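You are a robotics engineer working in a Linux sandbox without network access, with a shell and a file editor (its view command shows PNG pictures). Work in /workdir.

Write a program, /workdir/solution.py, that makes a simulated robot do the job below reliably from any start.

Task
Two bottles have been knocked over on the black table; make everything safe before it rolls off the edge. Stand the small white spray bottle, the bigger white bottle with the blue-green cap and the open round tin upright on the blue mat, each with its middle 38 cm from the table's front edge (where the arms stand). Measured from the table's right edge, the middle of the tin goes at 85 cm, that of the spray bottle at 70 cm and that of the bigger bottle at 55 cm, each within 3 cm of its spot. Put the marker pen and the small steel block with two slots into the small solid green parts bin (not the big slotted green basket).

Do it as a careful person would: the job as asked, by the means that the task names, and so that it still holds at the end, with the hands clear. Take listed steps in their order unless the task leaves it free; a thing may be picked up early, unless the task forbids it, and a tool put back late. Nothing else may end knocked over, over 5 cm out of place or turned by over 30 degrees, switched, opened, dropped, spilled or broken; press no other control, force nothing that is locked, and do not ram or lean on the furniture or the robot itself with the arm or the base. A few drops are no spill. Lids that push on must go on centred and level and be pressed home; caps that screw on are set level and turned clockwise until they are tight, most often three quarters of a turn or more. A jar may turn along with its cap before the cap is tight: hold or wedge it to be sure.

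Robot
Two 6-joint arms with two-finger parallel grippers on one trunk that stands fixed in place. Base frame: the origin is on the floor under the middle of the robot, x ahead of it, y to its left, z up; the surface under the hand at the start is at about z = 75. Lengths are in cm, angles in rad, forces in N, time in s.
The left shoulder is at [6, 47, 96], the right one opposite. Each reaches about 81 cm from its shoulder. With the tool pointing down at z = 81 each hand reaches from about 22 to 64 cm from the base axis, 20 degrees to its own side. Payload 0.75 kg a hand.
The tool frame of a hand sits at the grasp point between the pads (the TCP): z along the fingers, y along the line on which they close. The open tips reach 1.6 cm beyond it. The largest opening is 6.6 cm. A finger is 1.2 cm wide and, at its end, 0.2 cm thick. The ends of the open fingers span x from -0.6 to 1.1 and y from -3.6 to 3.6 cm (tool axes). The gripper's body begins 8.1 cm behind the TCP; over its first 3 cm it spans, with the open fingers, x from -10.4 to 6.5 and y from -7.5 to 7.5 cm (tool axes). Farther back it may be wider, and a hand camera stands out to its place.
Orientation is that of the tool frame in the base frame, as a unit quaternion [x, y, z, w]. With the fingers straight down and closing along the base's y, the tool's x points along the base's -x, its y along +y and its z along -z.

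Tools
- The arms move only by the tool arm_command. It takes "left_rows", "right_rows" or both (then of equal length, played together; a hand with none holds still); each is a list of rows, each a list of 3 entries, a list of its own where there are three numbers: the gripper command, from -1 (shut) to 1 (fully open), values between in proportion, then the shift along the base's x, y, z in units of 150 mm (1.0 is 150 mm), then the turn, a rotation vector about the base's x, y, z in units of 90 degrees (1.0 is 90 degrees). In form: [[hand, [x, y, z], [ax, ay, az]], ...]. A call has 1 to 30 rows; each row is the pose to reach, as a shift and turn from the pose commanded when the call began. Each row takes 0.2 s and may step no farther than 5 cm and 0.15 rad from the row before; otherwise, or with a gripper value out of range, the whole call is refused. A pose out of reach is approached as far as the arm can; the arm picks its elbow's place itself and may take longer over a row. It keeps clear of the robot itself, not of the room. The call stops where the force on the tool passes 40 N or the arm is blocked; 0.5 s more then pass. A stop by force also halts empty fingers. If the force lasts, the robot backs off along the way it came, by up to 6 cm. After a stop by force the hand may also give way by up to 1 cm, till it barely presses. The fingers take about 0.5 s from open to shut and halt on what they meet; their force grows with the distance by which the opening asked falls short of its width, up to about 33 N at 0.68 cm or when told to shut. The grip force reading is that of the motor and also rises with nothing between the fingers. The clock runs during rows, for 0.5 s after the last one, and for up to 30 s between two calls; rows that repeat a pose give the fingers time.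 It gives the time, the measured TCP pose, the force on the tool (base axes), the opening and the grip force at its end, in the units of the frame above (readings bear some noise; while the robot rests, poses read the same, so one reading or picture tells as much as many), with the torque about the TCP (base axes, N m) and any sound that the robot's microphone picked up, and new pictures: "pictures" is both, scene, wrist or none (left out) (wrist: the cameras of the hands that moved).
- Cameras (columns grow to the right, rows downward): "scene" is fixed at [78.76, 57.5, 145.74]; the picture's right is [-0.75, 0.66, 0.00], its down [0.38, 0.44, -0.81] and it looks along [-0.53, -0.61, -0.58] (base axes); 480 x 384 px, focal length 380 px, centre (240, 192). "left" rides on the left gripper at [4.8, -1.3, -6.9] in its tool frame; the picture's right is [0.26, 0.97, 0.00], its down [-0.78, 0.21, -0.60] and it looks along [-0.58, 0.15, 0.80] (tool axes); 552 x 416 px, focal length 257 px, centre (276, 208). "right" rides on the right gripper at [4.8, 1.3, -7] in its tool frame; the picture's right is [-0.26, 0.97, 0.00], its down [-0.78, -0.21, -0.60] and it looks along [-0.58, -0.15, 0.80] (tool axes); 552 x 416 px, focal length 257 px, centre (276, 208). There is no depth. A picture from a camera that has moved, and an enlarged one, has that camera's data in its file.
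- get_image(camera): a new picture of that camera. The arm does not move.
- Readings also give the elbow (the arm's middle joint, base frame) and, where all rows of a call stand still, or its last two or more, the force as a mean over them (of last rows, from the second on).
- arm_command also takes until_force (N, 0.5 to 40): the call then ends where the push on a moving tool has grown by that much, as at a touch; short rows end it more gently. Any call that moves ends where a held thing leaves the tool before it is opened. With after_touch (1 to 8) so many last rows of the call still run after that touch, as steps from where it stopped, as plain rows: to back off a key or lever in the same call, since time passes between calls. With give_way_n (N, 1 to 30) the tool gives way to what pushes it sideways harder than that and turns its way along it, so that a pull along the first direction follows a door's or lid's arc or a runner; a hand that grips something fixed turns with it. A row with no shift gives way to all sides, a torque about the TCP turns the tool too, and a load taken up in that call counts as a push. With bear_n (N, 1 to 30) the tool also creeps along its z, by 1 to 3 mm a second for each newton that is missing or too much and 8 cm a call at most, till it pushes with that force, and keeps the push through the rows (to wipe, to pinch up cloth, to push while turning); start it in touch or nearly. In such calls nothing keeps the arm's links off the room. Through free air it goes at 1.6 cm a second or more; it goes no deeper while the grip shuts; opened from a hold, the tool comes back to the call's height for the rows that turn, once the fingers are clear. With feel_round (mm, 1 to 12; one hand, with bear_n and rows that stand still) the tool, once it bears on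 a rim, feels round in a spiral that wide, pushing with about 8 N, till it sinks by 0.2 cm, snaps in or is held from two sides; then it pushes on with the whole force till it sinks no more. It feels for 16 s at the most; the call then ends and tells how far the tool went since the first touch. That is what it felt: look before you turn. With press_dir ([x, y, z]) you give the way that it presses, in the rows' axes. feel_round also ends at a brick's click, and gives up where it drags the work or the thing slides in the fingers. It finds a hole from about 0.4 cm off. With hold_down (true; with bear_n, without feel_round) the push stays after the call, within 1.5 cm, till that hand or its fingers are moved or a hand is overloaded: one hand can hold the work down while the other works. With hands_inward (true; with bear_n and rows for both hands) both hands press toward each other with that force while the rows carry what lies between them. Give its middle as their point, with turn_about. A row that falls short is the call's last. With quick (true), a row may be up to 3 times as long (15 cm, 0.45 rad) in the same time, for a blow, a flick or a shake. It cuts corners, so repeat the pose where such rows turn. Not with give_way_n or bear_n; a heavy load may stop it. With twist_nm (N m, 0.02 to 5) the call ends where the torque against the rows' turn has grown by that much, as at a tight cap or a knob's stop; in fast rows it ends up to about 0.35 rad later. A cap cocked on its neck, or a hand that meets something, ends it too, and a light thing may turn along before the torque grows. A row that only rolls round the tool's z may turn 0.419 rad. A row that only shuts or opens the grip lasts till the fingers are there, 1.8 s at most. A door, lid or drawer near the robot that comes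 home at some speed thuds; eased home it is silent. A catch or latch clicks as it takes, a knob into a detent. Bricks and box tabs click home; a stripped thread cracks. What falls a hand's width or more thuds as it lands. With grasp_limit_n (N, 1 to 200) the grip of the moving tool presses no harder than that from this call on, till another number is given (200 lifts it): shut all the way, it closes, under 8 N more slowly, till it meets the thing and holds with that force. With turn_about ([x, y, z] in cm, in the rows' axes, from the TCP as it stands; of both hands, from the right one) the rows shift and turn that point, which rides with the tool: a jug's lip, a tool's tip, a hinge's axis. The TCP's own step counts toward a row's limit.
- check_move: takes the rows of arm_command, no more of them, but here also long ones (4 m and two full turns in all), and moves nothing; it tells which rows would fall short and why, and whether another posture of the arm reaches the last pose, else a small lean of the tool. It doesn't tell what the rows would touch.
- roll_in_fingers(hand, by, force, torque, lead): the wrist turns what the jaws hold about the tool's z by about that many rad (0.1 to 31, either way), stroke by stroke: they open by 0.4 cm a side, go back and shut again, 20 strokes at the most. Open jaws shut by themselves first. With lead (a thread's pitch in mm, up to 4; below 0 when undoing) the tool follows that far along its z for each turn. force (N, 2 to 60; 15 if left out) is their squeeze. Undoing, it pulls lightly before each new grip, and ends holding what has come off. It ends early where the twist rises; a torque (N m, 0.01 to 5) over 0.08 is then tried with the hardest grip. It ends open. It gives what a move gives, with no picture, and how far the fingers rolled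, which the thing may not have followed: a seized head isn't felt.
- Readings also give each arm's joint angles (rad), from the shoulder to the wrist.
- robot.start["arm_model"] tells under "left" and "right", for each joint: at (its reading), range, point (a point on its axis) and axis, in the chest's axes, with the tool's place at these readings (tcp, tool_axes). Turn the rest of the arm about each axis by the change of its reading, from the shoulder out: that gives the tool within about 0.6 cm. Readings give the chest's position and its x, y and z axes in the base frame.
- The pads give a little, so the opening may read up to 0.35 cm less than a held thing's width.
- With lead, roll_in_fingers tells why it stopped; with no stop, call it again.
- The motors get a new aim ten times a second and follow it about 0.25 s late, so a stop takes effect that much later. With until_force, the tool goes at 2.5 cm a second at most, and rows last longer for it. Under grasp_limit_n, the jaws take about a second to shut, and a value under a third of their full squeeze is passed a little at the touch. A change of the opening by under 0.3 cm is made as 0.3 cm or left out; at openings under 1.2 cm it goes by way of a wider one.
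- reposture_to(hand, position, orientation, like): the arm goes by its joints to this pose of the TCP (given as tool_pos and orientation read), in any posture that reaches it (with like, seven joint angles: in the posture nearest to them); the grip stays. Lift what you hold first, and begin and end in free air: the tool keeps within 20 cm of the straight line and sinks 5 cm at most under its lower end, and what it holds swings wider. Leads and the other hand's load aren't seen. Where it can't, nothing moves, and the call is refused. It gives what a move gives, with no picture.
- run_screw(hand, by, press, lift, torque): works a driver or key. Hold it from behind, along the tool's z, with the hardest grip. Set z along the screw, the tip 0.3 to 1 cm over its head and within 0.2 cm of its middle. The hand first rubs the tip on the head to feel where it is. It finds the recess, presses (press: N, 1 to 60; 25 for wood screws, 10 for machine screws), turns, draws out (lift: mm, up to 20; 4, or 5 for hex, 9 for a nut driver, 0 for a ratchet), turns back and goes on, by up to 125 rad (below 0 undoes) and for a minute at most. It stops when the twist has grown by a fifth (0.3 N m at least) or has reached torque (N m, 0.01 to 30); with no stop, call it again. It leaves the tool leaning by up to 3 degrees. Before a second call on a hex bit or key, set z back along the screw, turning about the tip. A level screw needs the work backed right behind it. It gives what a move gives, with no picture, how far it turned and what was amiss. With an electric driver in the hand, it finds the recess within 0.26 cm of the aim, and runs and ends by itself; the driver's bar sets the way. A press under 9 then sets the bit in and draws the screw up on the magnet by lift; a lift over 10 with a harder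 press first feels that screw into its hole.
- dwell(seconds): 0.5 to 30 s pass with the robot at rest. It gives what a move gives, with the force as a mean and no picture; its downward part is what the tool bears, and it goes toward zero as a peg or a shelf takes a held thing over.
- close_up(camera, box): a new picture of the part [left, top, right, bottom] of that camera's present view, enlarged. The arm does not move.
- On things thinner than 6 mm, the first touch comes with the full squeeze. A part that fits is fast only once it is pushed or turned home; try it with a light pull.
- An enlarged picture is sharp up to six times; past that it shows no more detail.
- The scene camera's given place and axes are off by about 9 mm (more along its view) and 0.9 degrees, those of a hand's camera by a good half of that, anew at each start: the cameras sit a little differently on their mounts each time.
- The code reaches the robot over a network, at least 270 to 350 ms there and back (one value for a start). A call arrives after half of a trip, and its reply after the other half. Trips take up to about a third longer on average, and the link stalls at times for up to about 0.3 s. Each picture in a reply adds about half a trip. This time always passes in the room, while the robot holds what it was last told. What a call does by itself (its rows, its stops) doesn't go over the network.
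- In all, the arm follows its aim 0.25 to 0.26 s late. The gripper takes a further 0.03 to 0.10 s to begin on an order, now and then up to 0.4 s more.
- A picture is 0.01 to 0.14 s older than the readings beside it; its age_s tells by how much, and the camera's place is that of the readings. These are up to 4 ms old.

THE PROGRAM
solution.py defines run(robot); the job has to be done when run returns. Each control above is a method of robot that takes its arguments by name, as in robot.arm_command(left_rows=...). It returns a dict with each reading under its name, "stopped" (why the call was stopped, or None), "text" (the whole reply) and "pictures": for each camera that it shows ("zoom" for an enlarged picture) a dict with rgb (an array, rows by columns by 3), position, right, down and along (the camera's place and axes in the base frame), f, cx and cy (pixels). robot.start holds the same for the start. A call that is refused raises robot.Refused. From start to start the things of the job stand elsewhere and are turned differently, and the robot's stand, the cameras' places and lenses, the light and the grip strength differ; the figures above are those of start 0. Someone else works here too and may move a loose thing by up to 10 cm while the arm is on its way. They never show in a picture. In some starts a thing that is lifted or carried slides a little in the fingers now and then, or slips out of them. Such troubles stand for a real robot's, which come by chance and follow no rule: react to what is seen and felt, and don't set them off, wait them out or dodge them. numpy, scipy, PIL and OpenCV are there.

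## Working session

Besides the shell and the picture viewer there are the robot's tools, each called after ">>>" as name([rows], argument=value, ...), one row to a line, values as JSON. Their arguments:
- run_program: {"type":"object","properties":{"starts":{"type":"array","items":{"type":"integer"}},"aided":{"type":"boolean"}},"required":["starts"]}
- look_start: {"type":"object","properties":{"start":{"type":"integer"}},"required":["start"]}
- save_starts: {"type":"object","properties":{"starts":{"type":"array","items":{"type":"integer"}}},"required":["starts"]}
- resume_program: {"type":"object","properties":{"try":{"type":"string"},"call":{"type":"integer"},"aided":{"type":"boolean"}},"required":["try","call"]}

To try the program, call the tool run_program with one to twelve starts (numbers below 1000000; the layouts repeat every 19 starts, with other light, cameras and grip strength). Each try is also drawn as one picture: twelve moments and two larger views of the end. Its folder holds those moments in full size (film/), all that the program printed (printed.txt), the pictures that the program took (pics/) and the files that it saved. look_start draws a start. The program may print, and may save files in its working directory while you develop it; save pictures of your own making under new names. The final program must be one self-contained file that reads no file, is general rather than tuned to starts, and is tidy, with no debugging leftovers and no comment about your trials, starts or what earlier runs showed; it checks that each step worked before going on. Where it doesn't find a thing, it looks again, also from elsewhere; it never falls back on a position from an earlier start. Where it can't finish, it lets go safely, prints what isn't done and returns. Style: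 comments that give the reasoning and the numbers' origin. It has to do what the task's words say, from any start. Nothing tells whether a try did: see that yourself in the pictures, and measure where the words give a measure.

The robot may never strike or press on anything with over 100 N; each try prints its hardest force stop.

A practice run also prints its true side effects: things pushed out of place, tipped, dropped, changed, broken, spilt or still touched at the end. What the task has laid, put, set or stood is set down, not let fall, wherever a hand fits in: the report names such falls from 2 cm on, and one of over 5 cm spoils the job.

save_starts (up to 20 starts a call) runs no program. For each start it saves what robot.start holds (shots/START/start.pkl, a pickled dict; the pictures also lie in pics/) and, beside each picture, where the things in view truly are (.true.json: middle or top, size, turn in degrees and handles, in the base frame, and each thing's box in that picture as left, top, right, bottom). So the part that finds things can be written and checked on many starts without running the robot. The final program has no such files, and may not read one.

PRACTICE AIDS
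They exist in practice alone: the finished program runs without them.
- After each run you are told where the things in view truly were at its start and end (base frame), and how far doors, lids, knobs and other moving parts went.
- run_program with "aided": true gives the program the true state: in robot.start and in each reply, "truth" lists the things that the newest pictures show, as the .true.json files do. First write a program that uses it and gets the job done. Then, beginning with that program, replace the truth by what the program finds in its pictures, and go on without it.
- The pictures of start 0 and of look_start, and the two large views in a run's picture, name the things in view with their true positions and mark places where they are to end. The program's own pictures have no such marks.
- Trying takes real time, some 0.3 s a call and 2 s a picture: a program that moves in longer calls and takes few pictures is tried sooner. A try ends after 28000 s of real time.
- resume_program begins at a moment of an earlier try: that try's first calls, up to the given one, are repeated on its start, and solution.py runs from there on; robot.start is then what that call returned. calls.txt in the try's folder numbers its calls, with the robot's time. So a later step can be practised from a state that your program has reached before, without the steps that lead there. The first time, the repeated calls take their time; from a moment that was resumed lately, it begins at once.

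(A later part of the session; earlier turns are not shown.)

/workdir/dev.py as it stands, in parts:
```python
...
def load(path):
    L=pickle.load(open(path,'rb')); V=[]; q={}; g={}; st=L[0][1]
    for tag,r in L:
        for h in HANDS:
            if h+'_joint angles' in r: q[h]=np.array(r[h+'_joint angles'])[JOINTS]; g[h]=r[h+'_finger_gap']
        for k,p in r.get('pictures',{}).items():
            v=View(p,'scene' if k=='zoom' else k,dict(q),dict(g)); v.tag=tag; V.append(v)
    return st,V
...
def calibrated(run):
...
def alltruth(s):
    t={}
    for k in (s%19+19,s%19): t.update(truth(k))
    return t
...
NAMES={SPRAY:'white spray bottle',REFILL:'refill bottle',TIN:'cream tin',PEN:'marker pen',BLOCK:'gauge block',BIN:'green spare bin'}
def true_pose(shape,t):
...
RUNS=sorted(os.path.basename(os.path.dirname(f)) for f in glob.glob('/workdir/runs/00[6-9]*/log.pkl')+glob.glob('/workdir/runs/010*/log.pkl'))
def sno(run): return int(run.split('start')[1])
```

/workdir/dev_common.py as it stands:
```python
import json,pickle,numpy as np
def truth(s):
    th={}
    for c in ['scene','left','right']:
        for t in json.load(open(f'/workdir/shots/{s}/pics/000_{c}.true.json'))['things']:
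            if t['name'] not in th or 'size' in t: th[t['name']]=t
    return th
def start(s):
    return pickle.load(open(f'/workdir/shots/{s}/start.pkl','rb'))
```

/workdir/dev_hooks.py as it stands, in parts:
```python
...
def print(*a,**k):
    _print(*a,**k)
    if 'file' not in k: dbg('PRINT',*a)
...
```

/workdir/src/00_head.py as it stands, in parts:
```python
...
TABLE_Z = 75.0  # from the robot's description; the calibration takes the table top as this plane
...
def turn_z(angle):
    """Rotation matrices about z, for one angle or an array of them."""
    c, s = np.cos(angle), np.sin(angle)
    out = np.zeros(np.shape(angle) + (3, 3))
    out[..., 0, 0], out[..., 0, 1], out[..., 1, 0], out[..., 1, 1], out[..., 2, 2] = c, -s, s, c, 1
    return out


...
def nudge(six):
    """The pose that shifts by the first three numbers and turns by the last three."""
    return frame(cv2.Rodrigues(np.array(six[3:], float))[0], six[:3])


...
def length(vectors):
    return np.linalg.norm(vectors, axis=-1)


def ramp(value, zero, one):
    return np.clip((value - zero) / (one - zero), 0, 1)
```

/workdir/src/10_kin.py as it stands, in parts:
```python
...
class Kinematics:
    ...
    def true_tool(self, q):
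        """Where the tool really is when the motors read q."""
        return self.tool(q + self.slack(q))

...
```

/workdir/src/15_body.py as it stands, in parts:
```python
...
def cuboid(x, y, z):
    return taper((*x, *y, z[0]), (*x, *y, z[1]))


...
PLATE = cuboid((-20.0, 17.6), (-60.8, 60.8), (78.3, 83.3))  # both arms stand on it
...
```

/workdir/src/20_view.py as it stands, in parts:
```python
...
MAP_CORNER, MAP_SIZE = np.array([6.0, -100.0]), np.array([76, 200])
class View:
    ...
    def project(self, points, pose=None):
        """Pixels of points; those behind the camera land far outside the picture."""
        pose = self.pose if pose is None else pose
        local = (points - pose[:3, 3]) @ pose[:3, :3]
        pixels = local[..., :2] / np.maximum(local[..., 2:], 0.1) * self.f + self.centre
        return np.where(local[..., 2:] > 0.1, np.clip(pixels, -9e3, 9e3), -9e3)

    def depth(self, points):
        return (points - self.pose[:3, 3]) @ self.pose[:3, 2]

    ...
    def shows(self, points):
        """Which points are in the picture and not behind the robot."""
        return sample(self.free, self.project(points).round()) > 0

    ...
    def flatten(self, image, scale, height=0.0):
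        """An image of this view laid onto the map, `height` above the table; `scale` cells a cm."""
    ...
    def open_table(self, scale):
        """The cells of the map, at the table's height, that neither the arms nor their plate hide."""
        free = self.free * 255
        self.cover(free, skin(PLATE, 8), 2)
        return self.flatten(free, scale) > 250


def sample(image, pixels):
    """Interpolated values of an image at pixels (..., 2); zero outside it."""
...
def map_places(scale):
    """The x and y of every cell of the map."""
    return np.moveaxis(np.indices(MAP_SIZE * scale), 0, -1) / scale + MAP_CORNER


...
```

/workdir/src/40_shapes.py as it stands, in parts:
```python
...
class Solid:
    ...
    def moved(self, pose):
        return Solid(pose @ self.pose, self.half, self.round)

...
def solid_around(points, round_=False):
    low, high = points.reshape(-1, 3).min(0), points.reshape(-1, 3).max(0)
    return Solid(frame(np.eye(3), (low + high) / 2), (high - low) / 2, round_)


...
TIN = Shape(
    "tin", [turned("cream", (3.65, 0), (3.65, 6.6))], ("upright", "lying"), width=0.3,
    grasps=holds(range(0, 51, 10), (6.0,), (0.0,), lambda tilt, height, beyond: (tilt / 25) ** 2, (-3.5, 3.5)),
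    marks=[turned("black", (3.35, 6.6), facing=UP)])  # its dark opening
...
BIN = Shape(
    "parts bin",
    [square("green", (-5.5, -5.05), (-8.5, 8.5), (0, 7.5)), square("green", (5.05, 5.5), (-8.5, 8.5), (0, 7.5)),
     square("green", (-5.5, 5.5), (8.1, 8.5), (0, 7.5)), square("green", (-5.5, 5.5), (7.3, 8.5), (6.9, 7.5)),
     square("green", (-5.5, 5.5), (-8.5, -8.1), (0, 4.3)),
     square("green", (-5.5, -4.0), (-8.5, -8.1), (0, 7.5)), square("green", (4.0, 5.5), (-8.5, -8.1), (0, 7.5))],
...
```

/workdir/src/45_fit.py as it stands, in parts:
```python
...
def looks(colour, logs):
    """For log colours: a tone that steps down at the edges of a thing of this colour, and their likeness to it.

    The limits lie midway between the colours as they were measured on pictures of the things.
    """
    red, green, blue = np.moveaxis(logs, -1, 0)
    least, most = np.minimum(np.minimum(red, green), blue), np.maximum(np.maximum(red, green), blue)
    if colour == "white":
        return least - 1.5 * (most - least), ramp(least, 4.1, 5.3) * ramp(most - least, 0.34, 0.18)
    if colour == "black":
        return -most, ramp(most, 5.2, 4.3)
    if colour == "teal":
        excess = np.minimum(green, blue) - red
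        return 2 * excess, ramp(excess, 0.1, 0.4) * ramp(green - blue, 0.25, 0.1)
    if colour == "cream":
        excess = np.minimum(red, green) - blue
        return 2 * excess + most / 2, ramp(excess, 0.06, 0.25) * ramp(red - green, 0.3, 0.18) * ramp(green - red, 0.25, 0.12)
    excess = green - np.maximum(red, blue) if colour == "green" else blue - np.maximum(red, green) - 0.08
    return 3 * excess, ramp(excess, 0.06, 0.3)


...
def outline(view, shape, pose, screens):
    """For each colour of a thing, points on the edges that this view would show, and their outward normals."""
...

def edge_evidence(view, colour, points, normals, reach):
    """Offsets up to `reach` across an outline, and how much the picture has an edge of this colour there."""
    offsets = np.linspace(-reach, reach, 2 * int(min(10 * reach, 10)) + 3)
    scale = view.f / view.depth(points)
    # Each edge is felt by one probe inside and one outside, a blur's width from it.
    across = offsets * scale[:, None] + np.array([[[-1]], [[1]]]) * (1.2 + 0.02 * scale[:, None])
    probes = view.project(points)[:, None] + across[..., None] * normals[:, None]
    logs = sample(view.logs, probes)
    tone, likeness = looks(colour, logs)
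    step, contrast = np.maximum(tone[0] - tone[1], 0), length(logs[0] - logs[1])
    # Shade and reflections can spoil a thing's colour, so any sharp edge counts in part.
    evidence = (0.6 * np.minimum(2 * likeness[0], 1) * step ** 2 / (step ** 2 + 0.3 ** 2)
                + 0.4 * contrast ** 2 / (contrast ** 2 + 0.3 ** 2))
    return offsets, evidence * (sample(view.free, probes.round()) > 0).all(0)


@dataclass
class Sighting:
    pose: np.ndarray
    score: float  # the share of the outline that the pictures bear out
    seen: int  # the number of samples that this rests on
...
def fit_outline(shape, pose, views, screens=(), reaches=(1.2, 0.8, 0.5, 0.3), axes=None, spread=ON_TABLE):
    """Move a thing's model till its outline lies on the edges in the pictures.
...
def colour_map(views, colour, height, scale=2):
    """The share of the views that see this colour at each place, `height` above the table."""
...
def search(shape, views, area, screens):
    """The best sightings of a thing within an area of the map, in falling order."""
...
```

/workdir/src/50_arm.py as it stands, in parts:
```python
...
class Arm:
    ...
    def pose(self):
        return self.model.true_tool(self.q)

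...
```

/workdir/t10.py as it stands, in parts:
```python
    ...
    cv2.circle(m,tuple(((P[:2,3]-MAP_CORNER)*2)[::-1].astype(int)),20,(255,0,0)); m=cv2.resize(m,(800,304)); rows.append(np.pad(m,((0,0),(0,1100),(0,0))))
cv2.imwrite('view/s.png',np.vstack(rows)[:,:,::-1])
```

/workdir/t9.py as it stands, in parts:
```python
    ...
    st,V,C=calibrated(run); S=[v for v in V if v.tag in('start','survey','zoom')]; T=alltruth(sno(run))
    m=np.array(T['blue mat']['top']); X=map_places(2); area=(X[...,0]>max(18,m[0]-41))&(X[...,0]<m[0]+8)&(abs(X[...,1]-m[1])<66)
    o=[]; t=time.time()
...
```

```bash
cd /workdir && python - <<'E'
s=open('src/45_fit.py').read()
a=s.index("def edge_evidence("); b=s.index("@dataclass\nclass Sighting")
s=s[:a]+'''def edge_evidence(view, colour, points, normals, reach):
    """Offsets up to `reach` across an outline, and how much the picture has an edge of this colour there."""
    offsets = np.linspace(-reach, reach, 2 * int(min(14 * reach, 12)) + 3)
    scale = view.f / view.depth(points)[:, None, None]
    middles = view.project(points)[:, None] + scale * offsets[:, None] * normals[:, None]
    # Four probes, a blur's width away: inside, outside, and both ways along the outline.
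    across = (1.2 + 0.02 * scale) * normals[:, None]
    along = across[..., ::-1] * [1, -1]
    probes = middles + np.array([-across, across, -along, along])
    logs = sample(view.logs, probes)
    tone, likeness = looks(colour, logs[:2])
    step = np.maximum(tone[0] - tone[1], 0)
    # Shade and reflections can spoil a thing's colour, so any edge that runs the right way counts in part.
    contrast = np.maximum(length(logs[0] - logs[1]) - 2 * length(logs[2] - logs[3]), 0)
    evidence = (0.45 * np.minimum(2 * likeness[0], 1) * step ** 2 / (step ** 2 + 0.3 ** 2)
                + 0.55 * contrast ** 2 / (contrast ** 2 + 0.13 ** 2))
    return offsets, evidence * (sample(view.free, probes[:2].round()) > 0).all(0)


'''+s[b:]
open('src/45_fit.py','w').write(s)
E
cat > t15.py <<'E'
from dev import *
import collections
SH={s.name:s for s in NAMES}; out=collections.defaultdict(list); rng=np.random.default_rng(0)
IN_HAND=np.array([1,.15,1,.03,.2,.03])
for run in [r for r in RUNS if r>'009']:
    st,V,C=calibrated(run); L=[r for t,r in pickle.load(open(f'runs/{run}/log.pkl','rb')) for k in r.get('pictures',{})]
    for i,(v,r) in enumerate(zip(V,L)):
        if v.tag!='above' or v.camera=='scene': continue
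        sh=SH[r['current']]; T={e['name']:e for e in r['truth']+L[i+1]['truth'] if 'size' in e}
        tool=C.arms[v.camera].true_tool(v.joints[v.camera]); B=tool@np.linalg.inv(r['grasp'])
        scr=[solid_around(PLATE)]+[s.moved(p) for n,(p,_) in r['belief'].items() if n!=sh.name and p is not None for s in SH[n].solids]
        def rel(P,Q): 
            d=np.linalg.inv(tool)@P@np.linalg.inv(Q)@tool; return np.r_[d[:3,3],np.degrees(Rotation.from_matrix(d[:3,:3]).as_rotvec())]
        f=fit_outline(sh,B,[v],scr,axes=tool,spread=IN_HAND); g=fit_outline(sh,B,[v,V[i+1]],scr,axes=tool,spread=IN_HAND)
        e=T[NAMES[sh]]
        errs=[]
        for k in range(4):
            B2=tool@nudge([rng.uniform(-1.2,1.2),0,rng.uniform(-1.2,1.2),0,rng.uniform(-.2,.2),0])@np.linalg.inv(tool)@B
            h=fit_outline(sh,B2,[v,V[i+1]],scr,(2,1.4,1,.7,.5,.3),axes=tool,spread=IN_HAND); errs.append('%.2f:%.1f,%.0f'%(h.score,length((h.pose-g.pose)[:3,3]),rel(h.pose,g.pose)[4]))
        out[sh.name].append('%s %.2f %s | %.2f %s tilt %s est %.0f dz %.1f| %s'%(run[9:],f.score,np.round(rel(f.pose,B),1)[[0,2,4]],g.score,np.round(rel(g.pose,B),1)[[0,2,4]],e['tilt'],np.degrees(np.arccos(g.pose[2,2])),g.pose[2,3]-e['centre'][2],' '.join(errs)))
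for k in out: print(k,*out[k][:9],sep='\n  ')
E
python t15.py
```

```text
spray bottle
  3 0.55 [0.  0.1 0.4] | 0.62 [ 0.4 -0.1 -0.3] tilt 1 est 1 dz 1.2| 0.62:0.0,0 0.37:1.0,10 0.62:0.0,0 0.56:0.2,-1
  19 0.37 [ 0.  0. -2.] | 0.61 [ 0.6 -0.4 -3.7] tilt 90 est 86 dz -0.2| 0.62:0.0,-1 0.61:0.1,1 0.36:1.6,4 0.26:1.9,11
  19 0.38 [0.2 0.5 2.2] | 0.53 [0.2 0.4 0.7] tilt 1 est 1 dz 1.7| 0.54:0.0,0 0.54:0.1,0 0.54:0.1,0 0.54:0.1,0
  20 0.49 [ 0.2 -0.  -0.4] | 0.61 [-0.2 -0.2  2.7] tilt 1 est 3 dz 1.7| 0.59:0.4,0 0.62:0.1,1 0.58:0.4,1 0.61:0.2,1
  21 0.47 [ 0.5 -0.2  0.6] | 0.55 [ 0.3 -0.2  0.9] tilt 1 est 1 dz 1.3| 0.55:0.0,0 0.55:0.1,0 0.51:0.3,-0 0.56:0.0,0
  23 0.58 [-0.  -0.1 -0.3] | 0.68 [ 0.4 -0.1 -0.6] tilt 1 est 1 dz 1.0| 0.65:0.1,0 0.64:0.4,0 0.64:0.3,0 0.67:0.1,-0
  24 0.34 [ 0.3  0.  -0.8] | 0.56 [-0.2 -0.2  1.1] tilt 0 est 1 dz 1.8| 0.42:1.3,12 0.52:0.4,0 0.50:0.4,0 0.57:0.6,-0
  25 0.68 [0.2 0.4 0.1] | 0.75 [0.2 0.3 0.3] tilt 1 est 0 dz 1.2| 0.75:0.0,0 0.74:0.0,-0 0.75:0.1,2 0.73:0.0,-0
  28 0.84 [-0.6  0.1  0.9] | 0.87 [-0.6  0.2  0.3] tilt 91 est 90 dz -0.1| 0.87:0.0,-0 0.87:0.0,-0 0.87:0.0,-0 0.86:0.0,0
bigger bottle
  3 0.55 [ 0.1  0.2 -1. ] | 0.56 [0.1 0.1 0. ] tilt 2 est 0 dz 0.5| 0.57:0.1,-0 0.57:0.0,0 0.57:0.1,-0 0.55:0.1,0
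  19 0.57 [-0.3  0.5 -0.8] | 0.64 [-0.2  0.2  2. ] tilt 0 est 2 dz 0.2| 0.65:0.0,0 0.64:0.1,-0 0.63:0.5,-4 0.61:0.1,2
  20 0.55 [-0.2  0.3  0. ] | 0.56 [-0.2  0.1  1.2] tilt 0 est 1 dz 0.2| 0.30:0.9,-12 0.55:0.0,0 0.53:0.2,0 0.54:0.0,0
  21 0.53 [0.1 0.4 1. ] | 0.57 [ 0.2 -0.1 -0.8] tilt 0 est 1 dz 0.3| 0.55:0.2,0 0.52:0.2,-0 0.59:0.5,-0 0.57:0.0,0
  23 0.54 [ 0.   0.2 -0.7] | 0.59 [ 0.1  0.2 -0. ] tilt 0 est 0 dz 0.4| 0.59:0.0,-0 0.58:0.0,0 0.58:0.0,-0 0.59:0.0,-0
  24 0.56 [0.4 0.  1.1] | 0.60 [0.2 0.1 0. ] tilt 0 est 1 dz -0.1| 0.60:0.0,0 0.61:0.0,-0 0.61:0.0,0 0.61:0.0,0
  25 0.46 [-0.5  0.3 -0.4] | 0.58 [-0.7  0.2  1. ] tilt 1 est 1 dz 0.1| 0.58:0.0,0 0.59:0.1,0 0.58:0.0,-0 0.58:0.0,0
  28 0.60 [0.3 0.1 1.7] | 0.69 [0.4 0.1 1.1] tilt 0 est 1 dz 0.0| 0.69:0.0,0 0.68:0.0,1 0.68:0.0,-0 0.67:0.2,-0
  29 0.57 [-0.2  0.2  0.1] | 0.63 [-0.2 -0.   3.4] tilt 0 est 3 dz 0.2| 0.63:0.1,0 0.64:0.1,0 0.64:0.0,0 0.63:0.1,0
tin
  3 0.83 [ 0.3  0.1 -1.8] | 0.77 [ 0.3  0.2 -1.1] tilt 1 est 1 dz -0.0| 0.77:0.0,0 0.77:0.0,0 0.77:0.0,-0 0.77:0.0,0
  19 0.79 [ 0.3  0.  -1.7] | 0.79 [ 0.3  0.  -1.5] tilt 0 est 1 dz -0.0| 0.78:0.0,0 0.79:0.0,-0 0.79:0.0,-0 0.79:0.0,0
  20 0.72 [ 0.3  0.  -1.8] | 0.72 [ 0.3 -0.  -0.4] tilt 0 est 1 dz -0.0| 0.72:0.0,0 0.72:0.0,-0 0.72:0.0,0 0.72:0.0,0
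  21 0.84 [ 0.4 -0.3 -2. ] | 0.80 [ 0.4 -0.2 -1.1] tilt 1 est 1 dz 0.0| 0.80:0.0,0 0.80:0.0,0 0.80:0.0,-0 0.76:0.4,6
  23 0.80 [0.3 0.2 1.1] | 0.76 [0.2 0.1 1.1] tilt 3 est 1 dz -0.2| 0.76:0.1,1 0.76:0.1,1 0.76:0.1,1 0.76:0.0,-0
  24 0.70 [0.4 0.2 0.1] | 0.71 [0.3 0.1 1.1] tilt 2 est 1 dz -0.1| 0.71:0.0,0 0.71:0.0,0 0.72:0.0,-1 0.71:0.1,-1
  25 0.66 [ 0.5 -0.1 -6.9] | 0.64 [0.4 0.2 0. ] tilt 1 est 1 dz -0.2| 0.65:0.1,1 0.64:0.0,-0 0.64:0.1,0 0.63:0.1,-0
  28 0.80 [ 0.3  0.1 -1.6] | 0.80 [ 0.2  0.1 -1.6] tilt 0 est 2 dz -0.0| 0.81:0.6,-8 0.80:0.0,-0 0.80:0.0,-0 0.80:0.0,-0
  29 0.82 [ 0.3 -0.  -8.6] | 0.82 [ 0.3 -0.1 -8.3] tilt 1 est 8 dz 0.0| 0.81:0.0,0 0.81:0.0,0 0.81:0.0,-0 0.80:0.0,-0
marker pen
  3 0.75 [-0.  -0.3  2.3] | 0.80 [ 0.  -0.2  0.9] tilt 1 est 91 dz -0.1| 0.81:0.0,0 0.80:0.0,-0 0.81:0.0,-0 0.81:0.0,-0
  19 0.76 [-0.4 -0.3  2. ] | 0.74 [-0.3 -0.2 -0.3] tilt 179 est 90 dz 0.1| 0.74:0.0,0 0.74:0.0,-0 0.74:0.0,0 0.75:0.0,-0
  20 0.41 [ 0.1 -0.1  0.9] | 0.50 [ 0.1 -0.   0.9] tilt 54 est 89 dz 0.3| 0.49:0.2,-2 0.49:0.2,-3 0.41:1.3,0 0.40:1.3,1
  20 0.79 [ 0.2  0.  -0.8] | 0.81 [-0.1  0.   0.5] tilt 54 est 90 dz -0.0| 0.81:0.2,0 0.80:0.1,-0 0.78:0.3,-0 0.81:0.1,0
  21 0.63 [ 0.  -0.4  1.7] | 0.60 [-0.2 -0.1  0.2] tilt 2 est 90 dz 0.1| 0.59:0.3,0 0.60:0.1,-0 0.59:0.2,-2 0.59:0.1,0
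  21 0.73 [-0.2  0.1 -1.8] | 0.78 [-0.1 -0.  -1.1] tilt 2 est 91 dz -0.1| 0.78:0.0,-0 0.77:0.1,-1 0.79:0.0,0 0.77:0.0,-0
  23 0.60 [ 0.2  0.5 -2.1] | 0.59 [ 0.2  0.6 -2.7] tilt 55 est 93 dz -0.1| 0.61:0.2,1 0.60:0.2,-1 0.53:1.1,4 0.63:0.3,-2
  23 0.76 [0.3 0.1 1.1] | 0.79 [0.4 0.  0.1] tilt 53 est 90 dz 0.4| 0.79:0.0,-1 0.79:0.0,-1 0.80:0.0,-0 0.79:0.1,1
  24 0.73 [-0.   0.  -4.8] | 0.71 [-0.2 -0.1 -1.7] tilt 54 est 91 dz 0.3| 0.70:0.1,-1 0.70:0.0,0 0.61:0.3,-1 0.71:0.1,-2
steel block
  3 0.85 [-0.2  0.3  1.8] | 0.87 [-0.2  0.4  1.1] tilt 2 est 1 dz -0.3| 0.87:0.0,-0 0.87:0.0,-1 0.87:0.0,0 0.86:0.0,-0
  19 0.82 [ 0.  -0.2 -0.8] | 0.82 [ 0.  -0.2 -0.8] tilt 0 est 1 dz -0.0| 0.80:0.0,0 0.82:0.0,-0 0.81:0.0,-0 0.82:0.0,-0
  20 0.79 [ 0.2 -0.3 -0.2] | 0.83 [ 0.1 -0.1 -1.3] tilt 0 est 1 dz -0.2| 0.84:0.1,1 0.83:0.1,1 0.83:0.0,-0 0.84:0.0,-0
  21 0.77 [-0.1 -0.2 -0.3] | 0.79 [-0.2 -0.2  0.3] tilt 0 est 1 dz -0.0| 0.79:0.0,-0 0.79:0.0,-1 0.79:0.0,-0 0.78:0.0,0
  23 0.82 [0.  0.3 1.5] | 0.85 [0.1 0.1 2.2] tilt 1 est 2 dz 0.3| 0.86:0.0,-0 0.85:0.0,0 0.85:0.0,-0 0.85:0.0,0
  24 0.81 [-0.2 -0.1 -0.5] | 0.83 [-0.1 -0.2  0.1] tilt 1 est 0 dz 0.1| 0.83:0.0,0 0.83:0.1,1 0.82:0.0,0 0.81:0.1,1
  25 0.63 [ 0.1 -0.4 -7.8] | 0.58 [ 0.  -0.4 -6. ] tilt 0 est 6 dz 0.3| 0.57:0.1,-0 0.47:1.0,-14 0.75:0.6,6 0.56:0.0,-0
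  28 0.78 [-0.3 -0.1 -0.8] | 0.76 [-0.2 -0.2 -0.1] tilt 1 est 0 dz -0.0| 0.76:0.0,0 0.75:0.0,-1 0.76:0.0,-0 0.76:0.0,0
  29 0.80 [-0.3 -0.1 -0.2] | 0.79 [-0.3 -0.2  0.5] tilt 0 est 1 dz 0.1| 0.79:0.1,-0 0.79:0.0,0 0.77:0.1,-1 0.78:0.0,-0
```

```bash
cd /workdir; cat > t16.py <<'E'
from dev import *
print({s:alltruth(s)['blue mat']['top'][:2] for s in range(19)})
ims=[]
for run in sys.argv[1:]:
    st,V,C=calibrated(run); S=[v for v in V if v.tag in('start','survey','zoom')]; T=alltruth(sno(run)); m=T['blue mat']['top']
    tot=0;cnt=1e-3
    for v in S:
        w=v.open_table(4)*(v.f/np.hypot(length(map_places(4)-v.pose[:2,3]),v.pose[2,3]-75)/8)**4; tot=tot+w[...,None]*v.flatten(v.rgb,4); cnt=cnt+w
    im=(tot/cnt[...,None]).astype(np.uint8)
    for y in (m[1]-66,m[1]+66): cv2.circle(im,(int((y+100)*4),int((m[0]-41-6)*4)),2,(255,0,0),-1)
    cv2.putText(im,run,(300,20),0,.6,(255,255,0)); ims.append(im)
cv2.imwrite('view/s.png',np.vstack([np.hstack(ims[i:i+2]) for i in range(0,len(ims),2)])[:,:,::-1])
E
python t16.py 010_start20 010_start21 010_start23 010_start24 010_start28 010_start31 010_start32 010_start37
```

```text
{0: [59.0, 0.0], 1: [59.0, 10.0], 2: [54.0, 5.0], 3: [54.0, 5.0], 4: [59.0, 5.0], 5: [59.0, 5.0], 6: [59.0, 5.0], 7: [64.0, 5.0], 8: [59.0, 10.0], 9: [59.0, 5.0], 10: [64.0, 5.0], 11: [59.0, 5.0], 12: [64.0, 0.0], 13: [64.0, 30.0], 14: [64.0, 5.0], 15: [64.0, 0.0], 16: [54.0, 5.0], 17: [59.0, 5.0], 18: [54.0, 0.0]}
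```

View /workdir/view/s.png

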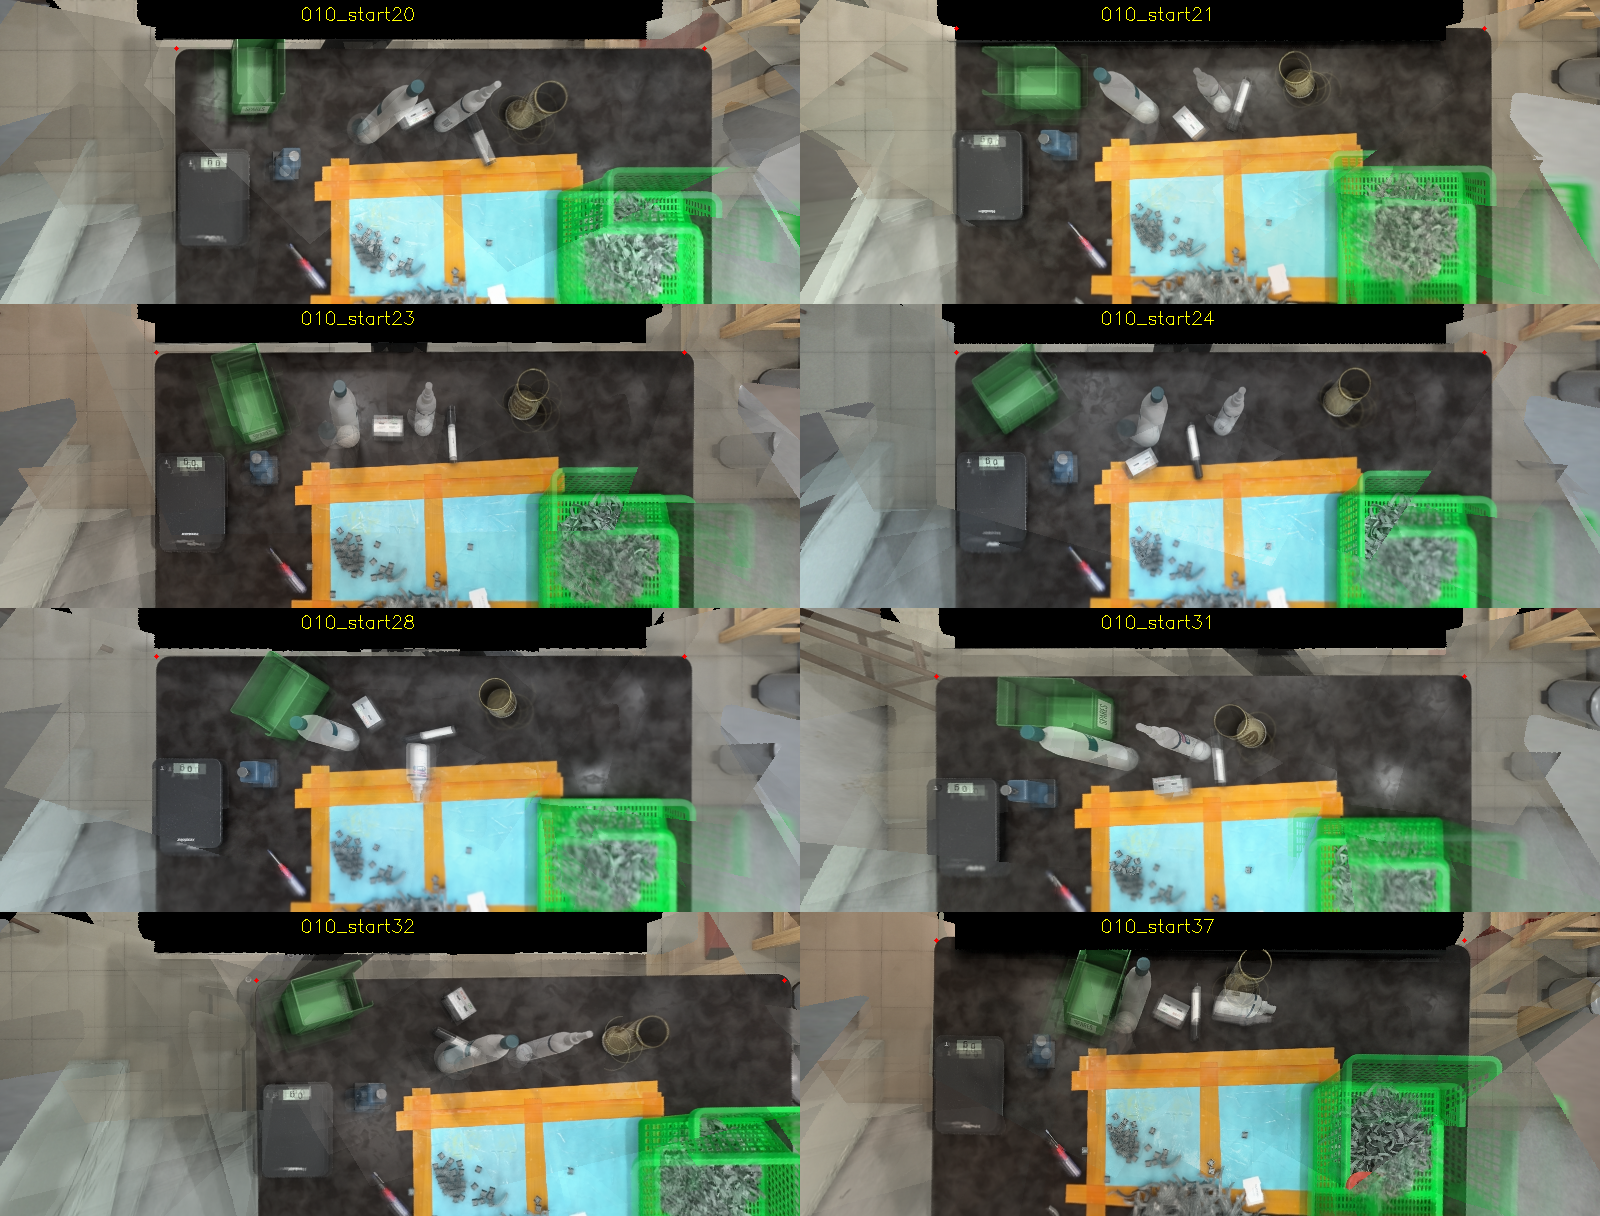

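```bash
cd /workdir && cat > src/47_table.py <<'E'
# ----------------------------------------------------------------------------------- the table
@dataclass
class Table:
    """Where its front (x) and its right and left edge (y) are, in axes turned by `turn` from the base's."""
    front: float
    right: float
    left: float
    turn: float = 0.0

    CORNER = 3.0  # radius, from the pictures; where the plate hides the front edge, the corners give it

    def spot(self, from_front, from_right):
        return turn_z(self.turn)[:2, :2] @ [self.front + from_front, self.right + from_right]

    def inside(self, places):
        """How far places lie within those three edges."""
        x, y = np.moveaxis(places[..., :2] @ turn_z(self.turn)[:2, :2], -1, 0)
        return np.minimum(x - self.front, np.minimum(y - self.right, self.left - y))

    def rim(self):
        """Points and outward normals along the right end, the front with its corners, and the left end."""
        x, right, left = self.front + self.CORNER, self.right + self.CORNER, self.left - self.CORNER
        back, across, arc = np.arange(x, 80, 0.5), np.arange(right, left, 0.5), np.linspace(0, np.pi / 2, 10)
        pieces = [[(back, right, -np.pi / 2)], [(x, right, np.pi + arc), (x, across, np.pi), (x, left, np.pi - arc)],
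                  [(back, left, np.pi / 2)]]
        for piece in pieces:
            xs, ys, angles = np.hstack([np.broadcast_arrays(*each) for each in piece])
            normals = turn_z(angles + self.turn)[:, :2, 0]
            yield np.column_stack([xs, ys]) @ turn_z(-self.turn)[:2, :2] + self.CORNER * normals, normals


def measure_table(views, scale=4):
    """Lay the table's outline on the step from its black top to the lighter floor."""
    known = np.array([view.open_table(scale) for view in views])
    logs = sum(view.flatten(view.logs, scale) * mask[..., None] for view, mask in zip(views, known))
    logs = (logs / np.maximum(known.sum(0), 1)[..., None]).astype(np.float32)
    layers = np.dstack([logs.min(2), ramp(np.ptp(logs, axis=2), 0.5, 0.35), known.any(0)]).astype(np.float32)

    def support(table):
        """For each of the three edges, the length that the pictures show less the length that they deny."""
        totals = []
        for points, normals in table.rim():
            inner, outer = (sample(layers, (points + side * normals - MAP_CORNER)[:, ::-1] * scale) for side in (-0.6, 0.6))
            step = np.maximum(outer[:, 0] - inner[:, 0], 0)
            evidence = step / (step + 0.4) * inner[:, 1] * outer[:, 1]
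            totals.append(np.sum((evidence - 0.2) * (inner[:, 2] * outer[:, 2] > 0.99)) / 2)
        return np.array(totals)

    def best(tables, edges):
        return max(tables, key=lambda table: support(table)[edges].sum())

    # The task's spots lie up to 85 cm from the right edge, and the robot stands at the table.
    table = best([Table(30, right, 100) for right in np.arange(-98, -10, 0.5)], [0])
    table = best([replace(table, left=left) for left in np.arange(table.right + 90, 100, 0.5)], [2])
    table = best([replace(table, front=front) for front in np.arange(7, 35, 0.5)], [0, 1, 2])
    for size in (1.0, 1.0, 0.5, 0.25):
        steps = size * np.arange(-2, 3)
        # Turning is tried together with the shifts that keep the edges in place in mid-table.
        table = best([Table(table.front + 0.5 * shift, table.right - 0.2 * turn, table.left - 0.2 * turn, table.turn + 0.004 * turn)
                      for shift in steps for turn in steps], [0, 1, 2])
        table = best([replace(table, right=table.right + 0.3 * shift) for shift in steps], [0, 1])
        table = best([replace(table, left=table.left + 0.3 * shift) for shift in steps], [1, 2])
    right, front, _ = support(table)
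    return table if right > 6 and front > 2 else None


def find_clutter(views, table, bin_):
    """Boxes around what else stands up from the table: the green basket and the blue counter."""
    places, solids = map_places(2), []
    # Their colour, the height at which their shape is taken, and their height with a centimetre to spare.
    for colour, level, height in (("green", 8.0, 11.0), ("blue", 3.0, 7.0)):
        patches = (colour_map(views, colour, level) > 0.45) & (table.inside(places) > 0)
        if bin_ is not None:
            patches &= length(places - bin_[:2, 3]) > 13
        labels, count = ndimage.label(ndimage.binary_opening(patches, iterations=2))
        for label in range(1, count + 1):
            cells = places[labels == label]
            if len(cells) > 30:
                x, y = np.column_stack([cells.min(0) - 1, cells.max(0) + 1])
                solids.append(solid_around(cuboid(x, y, (TABLE_Z, TABLE_Z + height))))
    return solids


E
cat > t17.py <<'E'
from dev import *
for run in sys.argv[1:] or RUNS:
    st,V,C=calibrated(run); S=[v for v in V if v.tag in('start','survey','zoom')]; T=alltruth(sno(run)); m=np.array(T['blue mat']['top'][:2])
    t0=time.time(); t=measure_table(S)
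    if t is None: print(run,'NONE'); continue
    g=search(TIN,S,t.inside(map_places(2))>0,[])[0].pose[:2,3]-true_pose(TIN,T)[:2,3]
    print(run.ljust(11),m,t.spot(38,55)-m-[-3,-11],t.spot(38,85)-m-[-3,19],'tin',g,'w %.1f turn %.1f'%(t.left-t.right,np.degrees(t.turn)),*[np.r_[s.pose[:2,3]-m-s.half[:2],s.pose[:2,3]-m+s.half[:2]].round() for s in find_clutter(S,t,true_pose(BIN,T))])
E
python t17.py; python -c "
from dev import *
print(alltruth(3)['tally counter'],alltruth(3)['blue mat'])"
```

```text
006_start2 NONE
006_start6  [59.  5.] [ 0.76 -1.68] [ 1.24 -1.69] tin [ 0.74 -0.47] w 134.6 turn -0.9 [-8. 19. 24. 68.]
007_start10 [64.  5.] [ 0.74 -0.31] [ 0.77 -0.31] tin [ 0.34 -0.04] w 133.9 turn -0.1 [-10.  22.  18.  68.]
007_start13 [64. 30.] [-0.54 -0.21] [-0.81 -0.21] tin [-0.9   0.21] w 134.3 turn 0.5 [-12.  22.  18.  69.]
007_start14 [64.  5.] [ 0.77 -0.31] [ 0.68 -0.31] tin [ 0.34 -0.04] w 134.1 turn 0.2 [-10.  23.  18.  68.]
007_start18 [54.  0.] [ 0.28 -1.29] [ 0.52 -1.29] tin [ 0.09 -0.32] w 134.8 turn -0.5 [-31. -14. -25. -10.] [-8. 22. 28. 66.]
007_start3 NONE
007_start5  [59.  5.] [ 0.14 -0.56] [ 0.08 -0.56] tin [-0.11  0.19] w 134.6 turn 0.1 [-10.  20.  24.  69.]
008_start4  [59.  5.] [ 0.05 -0.53] [-0.16 -0.53] tin [-0.22  0.41] w 135.1 turn 0.4 [-10.  22.  24.  68.]
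009_start3  [54.  5.] [ 0.95 -0.28] [ 0.59 -0.28] tin [-0.26 -0.07] w 161.4 turn 0.7 [-9. 16. 28. 68.]
010_start19 [59.  0.] [-0.47 -0.13] [-0.56 -0.13] tin [-0.5   0.01] w 133.8 turn 0.2 [-10.  22.  24.  68.]
010_start20 [59. 10.] [ 0.12 -0.37] [ 0.21 -0.37] tin [-0.06  0.08] w 134.1 turn -0.2 [-9. 19. 24. 68.]
010_start21 NONE
010_start23 [59.  5.] [-0.11 -0.56] [-0.17 -0.56] tin [-0.29  0.41] w 134.7 turn 0.1 [-10.  20.  24.  69.]
010_start24 [59.  5.] [-0.12 -0.27] [-0.12 -0.27] tin [-0.23  0.05] w 134.1 turn 0.0 [-10.  20.  24.  68.]
010_start25 [59.  5.] [ 0.5  -1.54] [ 1.04 -1.55] tin [ 0.88 -0.51] w 134.6 turn -1.0 [-8. 20. 24. 66.]
010_start28 [59.  5.] [-0.12 -0.35] [-0.12 -0.35] tin [-0.24  0.07] w 134.2 turn 0.0 [-10.  20.  24.  68.]
010_start29 [64.  5.] [ 0.39 -0.28] [ 0.33 -0.28] tin [ 0.3  -0.06] w 134.1 turn 0.1 [-10.  22.  18.  68.]
010_start31 [64.  0.] [ 0.03 -0.12] [-0.06 -0.12] tin [-0.3   0.06] w 134.0 turn 0.2 [-11.  24.  18.  68.]
010_start32 [64. 30.] [-0.48  0.4 ] [-0.84  0.4 ] tin [-1.21  0.17] w 133.2 turn 0.7 [-12.  12.  18.  68.]
010_start37 NONE
{'name': 'tally counter', 'centre': [42.5, -34.0, 77.3], 'size': [6.6, 7.0, 4.6], 'yaw': -90.0, 'tilt': 0, 'foot_top_z': [75.0, 79.6], 'box': [166, 179, 211, 209]} {'name': 'blue mat', 'top': [54.0, 5.0, 75.0], 'size': [44.0, 14.0], 'yaw': -90.0}
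```

```bash
cd /workdir && cat > t18.py <<'E'
from dev import *
rows=[];r2=[]
for run in sys.argv[1:]:
    st,V,C=calibrated(run); S=[v for v in V if v.tag in('start','survey','zoom')]; T=alltruth(sno(run)); m=T['blue mat']['top']
    ims=[np.dstack([colour_map(S,'blue',h),colour_map(S,'green',h),colour_map(S,'teal',h)]) for h in (0.5,3,9)]
    im=(np.hstack(ims)*255).astype(np.uint8)
    for k in range(3): cv2.circle(im,(int(k*400+(m[1]+19+100)*2),int((m[0]-3-6)*2)),7,(255,255,255))
    known = np.array([view.open_table(8) for view in S]); mo=(sum(v.flatten(v.rgb,8)*k[...,None].astype(np.float32) for v,k in zip(S,known))/np.maximum(known.sum(0),1)[...,None]).astype(np.uint8)
    cs=[]
    for y in (m[1]-66,m[1]+68):
        cv2.circle(mo,(int((y+100)*8),int((m[0]-41-6)*8)),2,(255,0,0),-1); c=int((y+100)*8); cs.append(mo[:152,c-100:c+100])
    rows.append(np.hstack([im]+cs))
    print([looks('blue',sample(v.logs,v.project(np.array([[m[0]-11.5+1.5,m[1]-39,78.]]))))[0][0].round(2)/3+.08 for v in S if v.shows(np.array([[m[0]-11.5,m[1]-39,78.]]))[0]])
cv2.imwrite('view/s.png',np.vstack(rows)[:,:,::-1])
E
python t18.py 009_start3 010_start21 010_start37 010_start31 006_start2 | sed 's/np.float32//g' | cut -c1-260
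```

```text
[(0.15), (0.029999997), (0.2), (0.2), (0.12), (0.18666667), (0.16)]
[(0.21), (0.036666665), (0.19), (0.19), (0.11), (0.16666666), (0.22999999), (0.23666666)]
[(0.20333333), (0.2), (0.18666667), (0.18333334), (0.18), (0.16), (0.22999999)]
[(0.17), (0.11666666), (0.19666666), (0.0), (0.18666667), (0.18), (0.18666667), (0.18666667)]
[(0.18333334), (0.016666666), (0.19), (0.20333333), (0.10666666), (0.14666668)]
```

View /workdir/view/s.png

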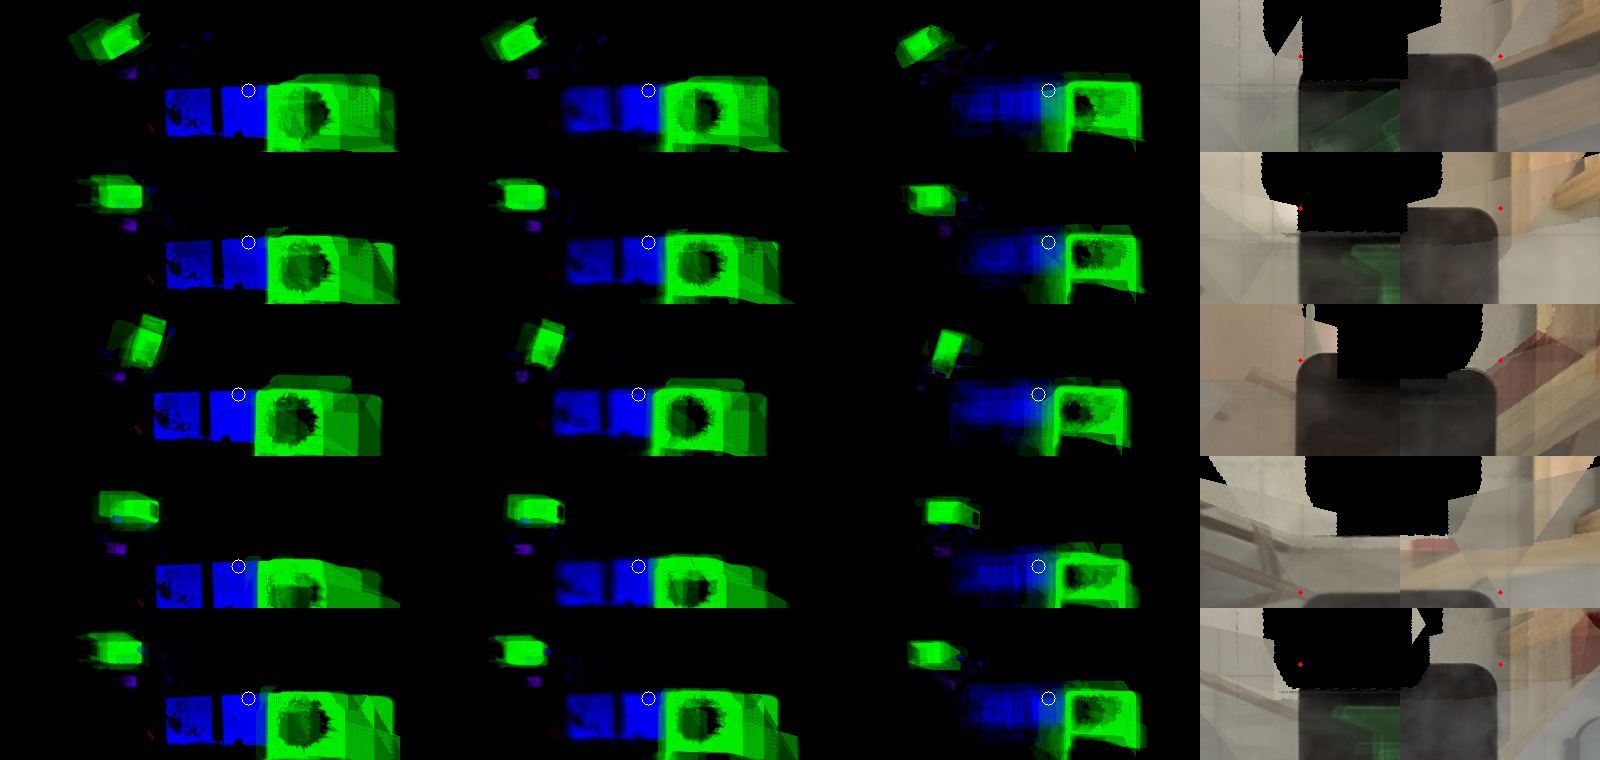

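```bash
cd /workdir && python - <<'E'
s=open('src/47_table.py').read()
s=s.replace("""    layers = np.dstack([logs.min(2), ramp(np.ptp(logs, axis=2), 0.5, 0.35), known.any(0)]).astype(np.float32)
""","""    # Where tape or basket show, with their strong colours, the edge is neither seen nor denied.
    usable = ndimage.binary_erosion(known.any(0) & (np.ptp(logs, axis=2) < 0.8))
    layers = np.dstack([logs.mean(2), usable]).astype(np.float32)
""")
s=s.replace("def support(table):","def support(table, probe):")
s=s.replace("""            inner, outer = (sample(layers, (points + side * normals - MAP_CORNER)[:, ::-1] * scale) for side in (-0.6, 0.6))
            step = np.maximum(outer[:, 0] - inner[:, 0], 0)
            evidence = step / (step + 0.4) * inner[:, 1] * outer[:, 1]
            totals.append(np.sum((evidence - 0.2) * (inner[:, 2] * outer[:, 2] > 0.99)) / 2)
""","""            inner, outer = (sample(layers, (points + side * normals - MAP_CORNER)[:, ::-1] * scale)
                            for side in (-probe, probe))
            step = np.maximum(outer[:, 0] - inner[:, 0], 0)
            totals.append(np.sum((step / (step + 0.6) - 0.17) * (inner[:, 1] * outer[:, 1] > 0.99)) / 2)
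""")
s=s.replace("""    def best(tables, edges):
        return max(tables, key=lambda table: support(table)[edges].sum())
""","""    def best(tables, edges, probe=0.6):
        return max(tables, key=lambda table: support(table, probe)[edges].sum())
""")
s=s.replace("for shift in steps for turn in steps], [0, 1, 2])","for shift in steps for turn in steps], [0, 1, 2], 0.3)")
s=s.replace("for shift in steps], [0, 1])","for shift in steps], [0, 1], 0.3)").replace("for shift in steps], [1, 2])","for shift in steps], [1, 2], 0.3)")
s=s.replace("right, front, _ = support(table)","right, front, _ = support(table, 0.6)\n    global DBG; DBG=support(table,0.6)")
s=s.replace("right > 6 and front > 2","right > 4 and front > 1")
s=s.replace("""    # Their colour, the height at which their shape is taken, and their height with a centimetre to spare.
    for colour, level, height in (("green", 8.0, 11.0), ("blue", 3.0, 7.0)):
        patches = (colour_map(views, colour, level) > 0.45) & (table.inside(places) > 0)
""","""    # Their colour, two heights at which it has to show, and their whole height with some to spare.
    for colour, levels, height in (("green", (0.5, 9.0), 11.5), ("blue", (2.0, 3.5), 7.0)):
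        shares = np.min([colour_map(views, colour, level) for level in levels], 0)
        patches = (shares > 0.5) & (table.inside(places) > 0)
""")
s=s.replace("labels, count = ndimage.label(ndimage.binary_opening(patches, iterations=2))","labels, count = ndimage.label(ndimage.binary_opening(patches))")
s=s.replace("cells.min(0) - 1, cells.max(0) + 1]","cells.min(0) - 1.3, cells.max(0) + 1.3]")
open('src/47_table.py','w').write(s)
s=open('src/45_fit.py').read()
s=s.replace('''    excess = green - np.maximum(red, blue) if colour == "green" else blue - np.maximum(red, green) - 0.08
''','''    if colour == "blue":
        excess = blue - np.maximum(red, green)
        return 3 * excess, ramp(excess, 0.08, 0.15) * ramp(blue - red, 0.2, 0.3) * ramp(red, 5.0, 4.7)
    excess = green - np.maximum(red, blue)
''')
open('src/45_fit.py','w').write(s)
E
sed -i "s/if t is None: print(run,'NONE')/import dev\n    if t is None: print(run,'NONE',dev.DBG)/; s/print(run.ljust(11),m,/print(run.ljust(11),m[0],dev.DBG.round(),/" t17.py; python t17.py
```

```text
006_start2  54.0 [20.  4. 10.] [ 0.27 -0.07] [ 0.15 -0.07] tin [-0.17 -0.03] w 133.7 turn 0.2 [-8. 27. 24. 66.] [-2. 44.  5. 51.] [-15. -42.  -8. -35.]
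006_start6  59.0 [20. 46. 11.] [ 0.51 -1.46] [ 0.99 -1.46] tin [ 0.74 -0.47] w 134.4 turn -0.9 [-6. 26. 24. 64.] [ 8. 44. 16. 49.]
007_start10 64.0 [11. 25. 11.] [ 0.49 -0.01] [ 0.52 -0.01] tin [ 0.34 -0.04] w 133.7 turn -0.1 [-7. 27. 19. 67.] [-15. -42.  -7. -35.]
007_start13 64.0 [14. 29.  6.] [-0.45 -0.03] [-0.78 -0.03] tin [-0.9   0.21] w 134.3 turn 0.6 [-8. 28. 19. 69.] [-14. -42.  -8. -35.]
007_start14 64.0 [15. 31. 11.] [ 0.64 -0.09] [ 0.55 -0.09] tin [ 0.34 -0.04] w 133.8 turn 0.2 [-8. 27. 19. 66.] [ 8. 42. 16. 50.]
007_start18 54.0 [17.  4. 13.] [ 0.22 -1.14] [ 0.61 -1.14] tin [ 0.09 -0.32] w 134.3 turn -0.7 [-7. 25. 24. 65.] [-16. -44.  -8. -36.]
007_start3  54.0 [21.  4.  9.] [-0.09  0.01] [-0.27  0.  ] tin [-0.41 -0.14] w 133.6 turn 0.3 [-8. 26. 23. 66.] [-15. -42.  -8. -35.]
007_start5  59.0 [15. 48.  9.] [ 0.01 -0.34] [-0.02 -0.34] tin [-0.11  0.19] w 134.3 turn 0.1 [-8. 27. 24. 66.] [-15. -42.  -8. -36.]
008_start4  59.0 [18. 54. 11.] [-0.11 -0.33] [-0.2  -0.33] tin [-0.22  0.41] w 134.6 turn 0.2 [-8. 28. 24. 66.] [-15. -42.  -8. -35.]
009_start3  54.0 [20.  6.  9.] [ 0.29 -0.07] [ 0.08 -0.07] tin [-0.26 -0.07] w 133.8 turn 0.4 [-9. 27. 24. 66.] [-15. -43.  -8. -35.]
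010_start19 59.0 [16. 51. 13.] [-0.23  0.01] [-0.29  0.01] tin [-0.5   0.01] w 133.8 turn 0.1 [-8. 27. 24. 67.] [ 2. 39. 15. 47.] [-15. -42.  -8. -35.]
010_start20 59.0 [17. 42. 14.] [ 0.13 -0.19] [ 0.1  -0.19] tin [-0.06  0.08] w 134.0 turn 0.1 [-8. 27. 24. 67.] [ 2. 37. 21. 53.]
010_start21 54.0 [18.  5. 13.] [ 0.27 -0.05] [ 0.18 -0.05] tin [-0.15 -0.01] w 133.8 turn 0.2 [-8. 27. 23. 67.] [-2. 45.  5. 51.] [-15. -42.  -8. -35.]
010_start23 59.0 [19. 55. 14.] [-0.11 -0.26] [-0.2  -0.26] tin [-0.29  0.41] w 134.6 turn 0.2 [-8. 28. 24. 66.] [13. 54. 24. 69.] [-15. -42.  -8. -35.]
010_start24 59.0 [16. 52. 15.] [ 0.01 -0.27] [-0.02 -0.27] tin [-0.23  0.05] w 134.1 turn 0.1 [-8. 27. 24. 68.] [-14. -43.  -8. -36.]
010_start25 59.0 [17. 46. 13.] [ 0.63 -1.39] [ 1.14 -1.39] tin [ 0.88 -0.51] w 134.4 turn -1.0 [-6. 25. 24. 65.] [-15. -43.  -8. -36.]
010_start28 59.0 [16. 50. 14.] [ 0.01 -0.04] [-0.02 -0.04] tin [-0.24  0.07] w 133.8 turn 0.1 [-8. 27. 24. 67.] [ 6. 45. 14. 51.] [-15. -42.  -8. -35.]
010_start29 64.0 [11. 31. 14.] [ 0.51 -0.06] [ 0.48 -0.06] tin [ 0.3  -0.06] w 133.8 turn 0.1 [-7. 27. 19. 67.] [-15. -43.  -7. -35.]
010_start31 64.0 [11. 33. 14.] [-0.09  0.03] [-0.18  0.03] tin [-0.3   0.06] w 133.7 turn 0.2 [-8. 27. 19. 67.] [ 5. 36. 15. 46.] [-15. -43.  -8. -34.]
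010_start32 64.0 [11. 36.  5.] [-0.71  0.16] [-1.04  0.16] tin [-1.21  0.17] w 133.7 turn 0.6 [-10.  27.  19.  69.] [-15. -42.  -8. -35.]
010_start37 54.0 [20.  5. 11.] [ 0.08 -0.94] [ 0.53 -0.95] tin [-0.02 -0.32] w 133.8 turn -0.9 [-7. 26. 24. 64.] [-16. -43.  -8. -36.]
```

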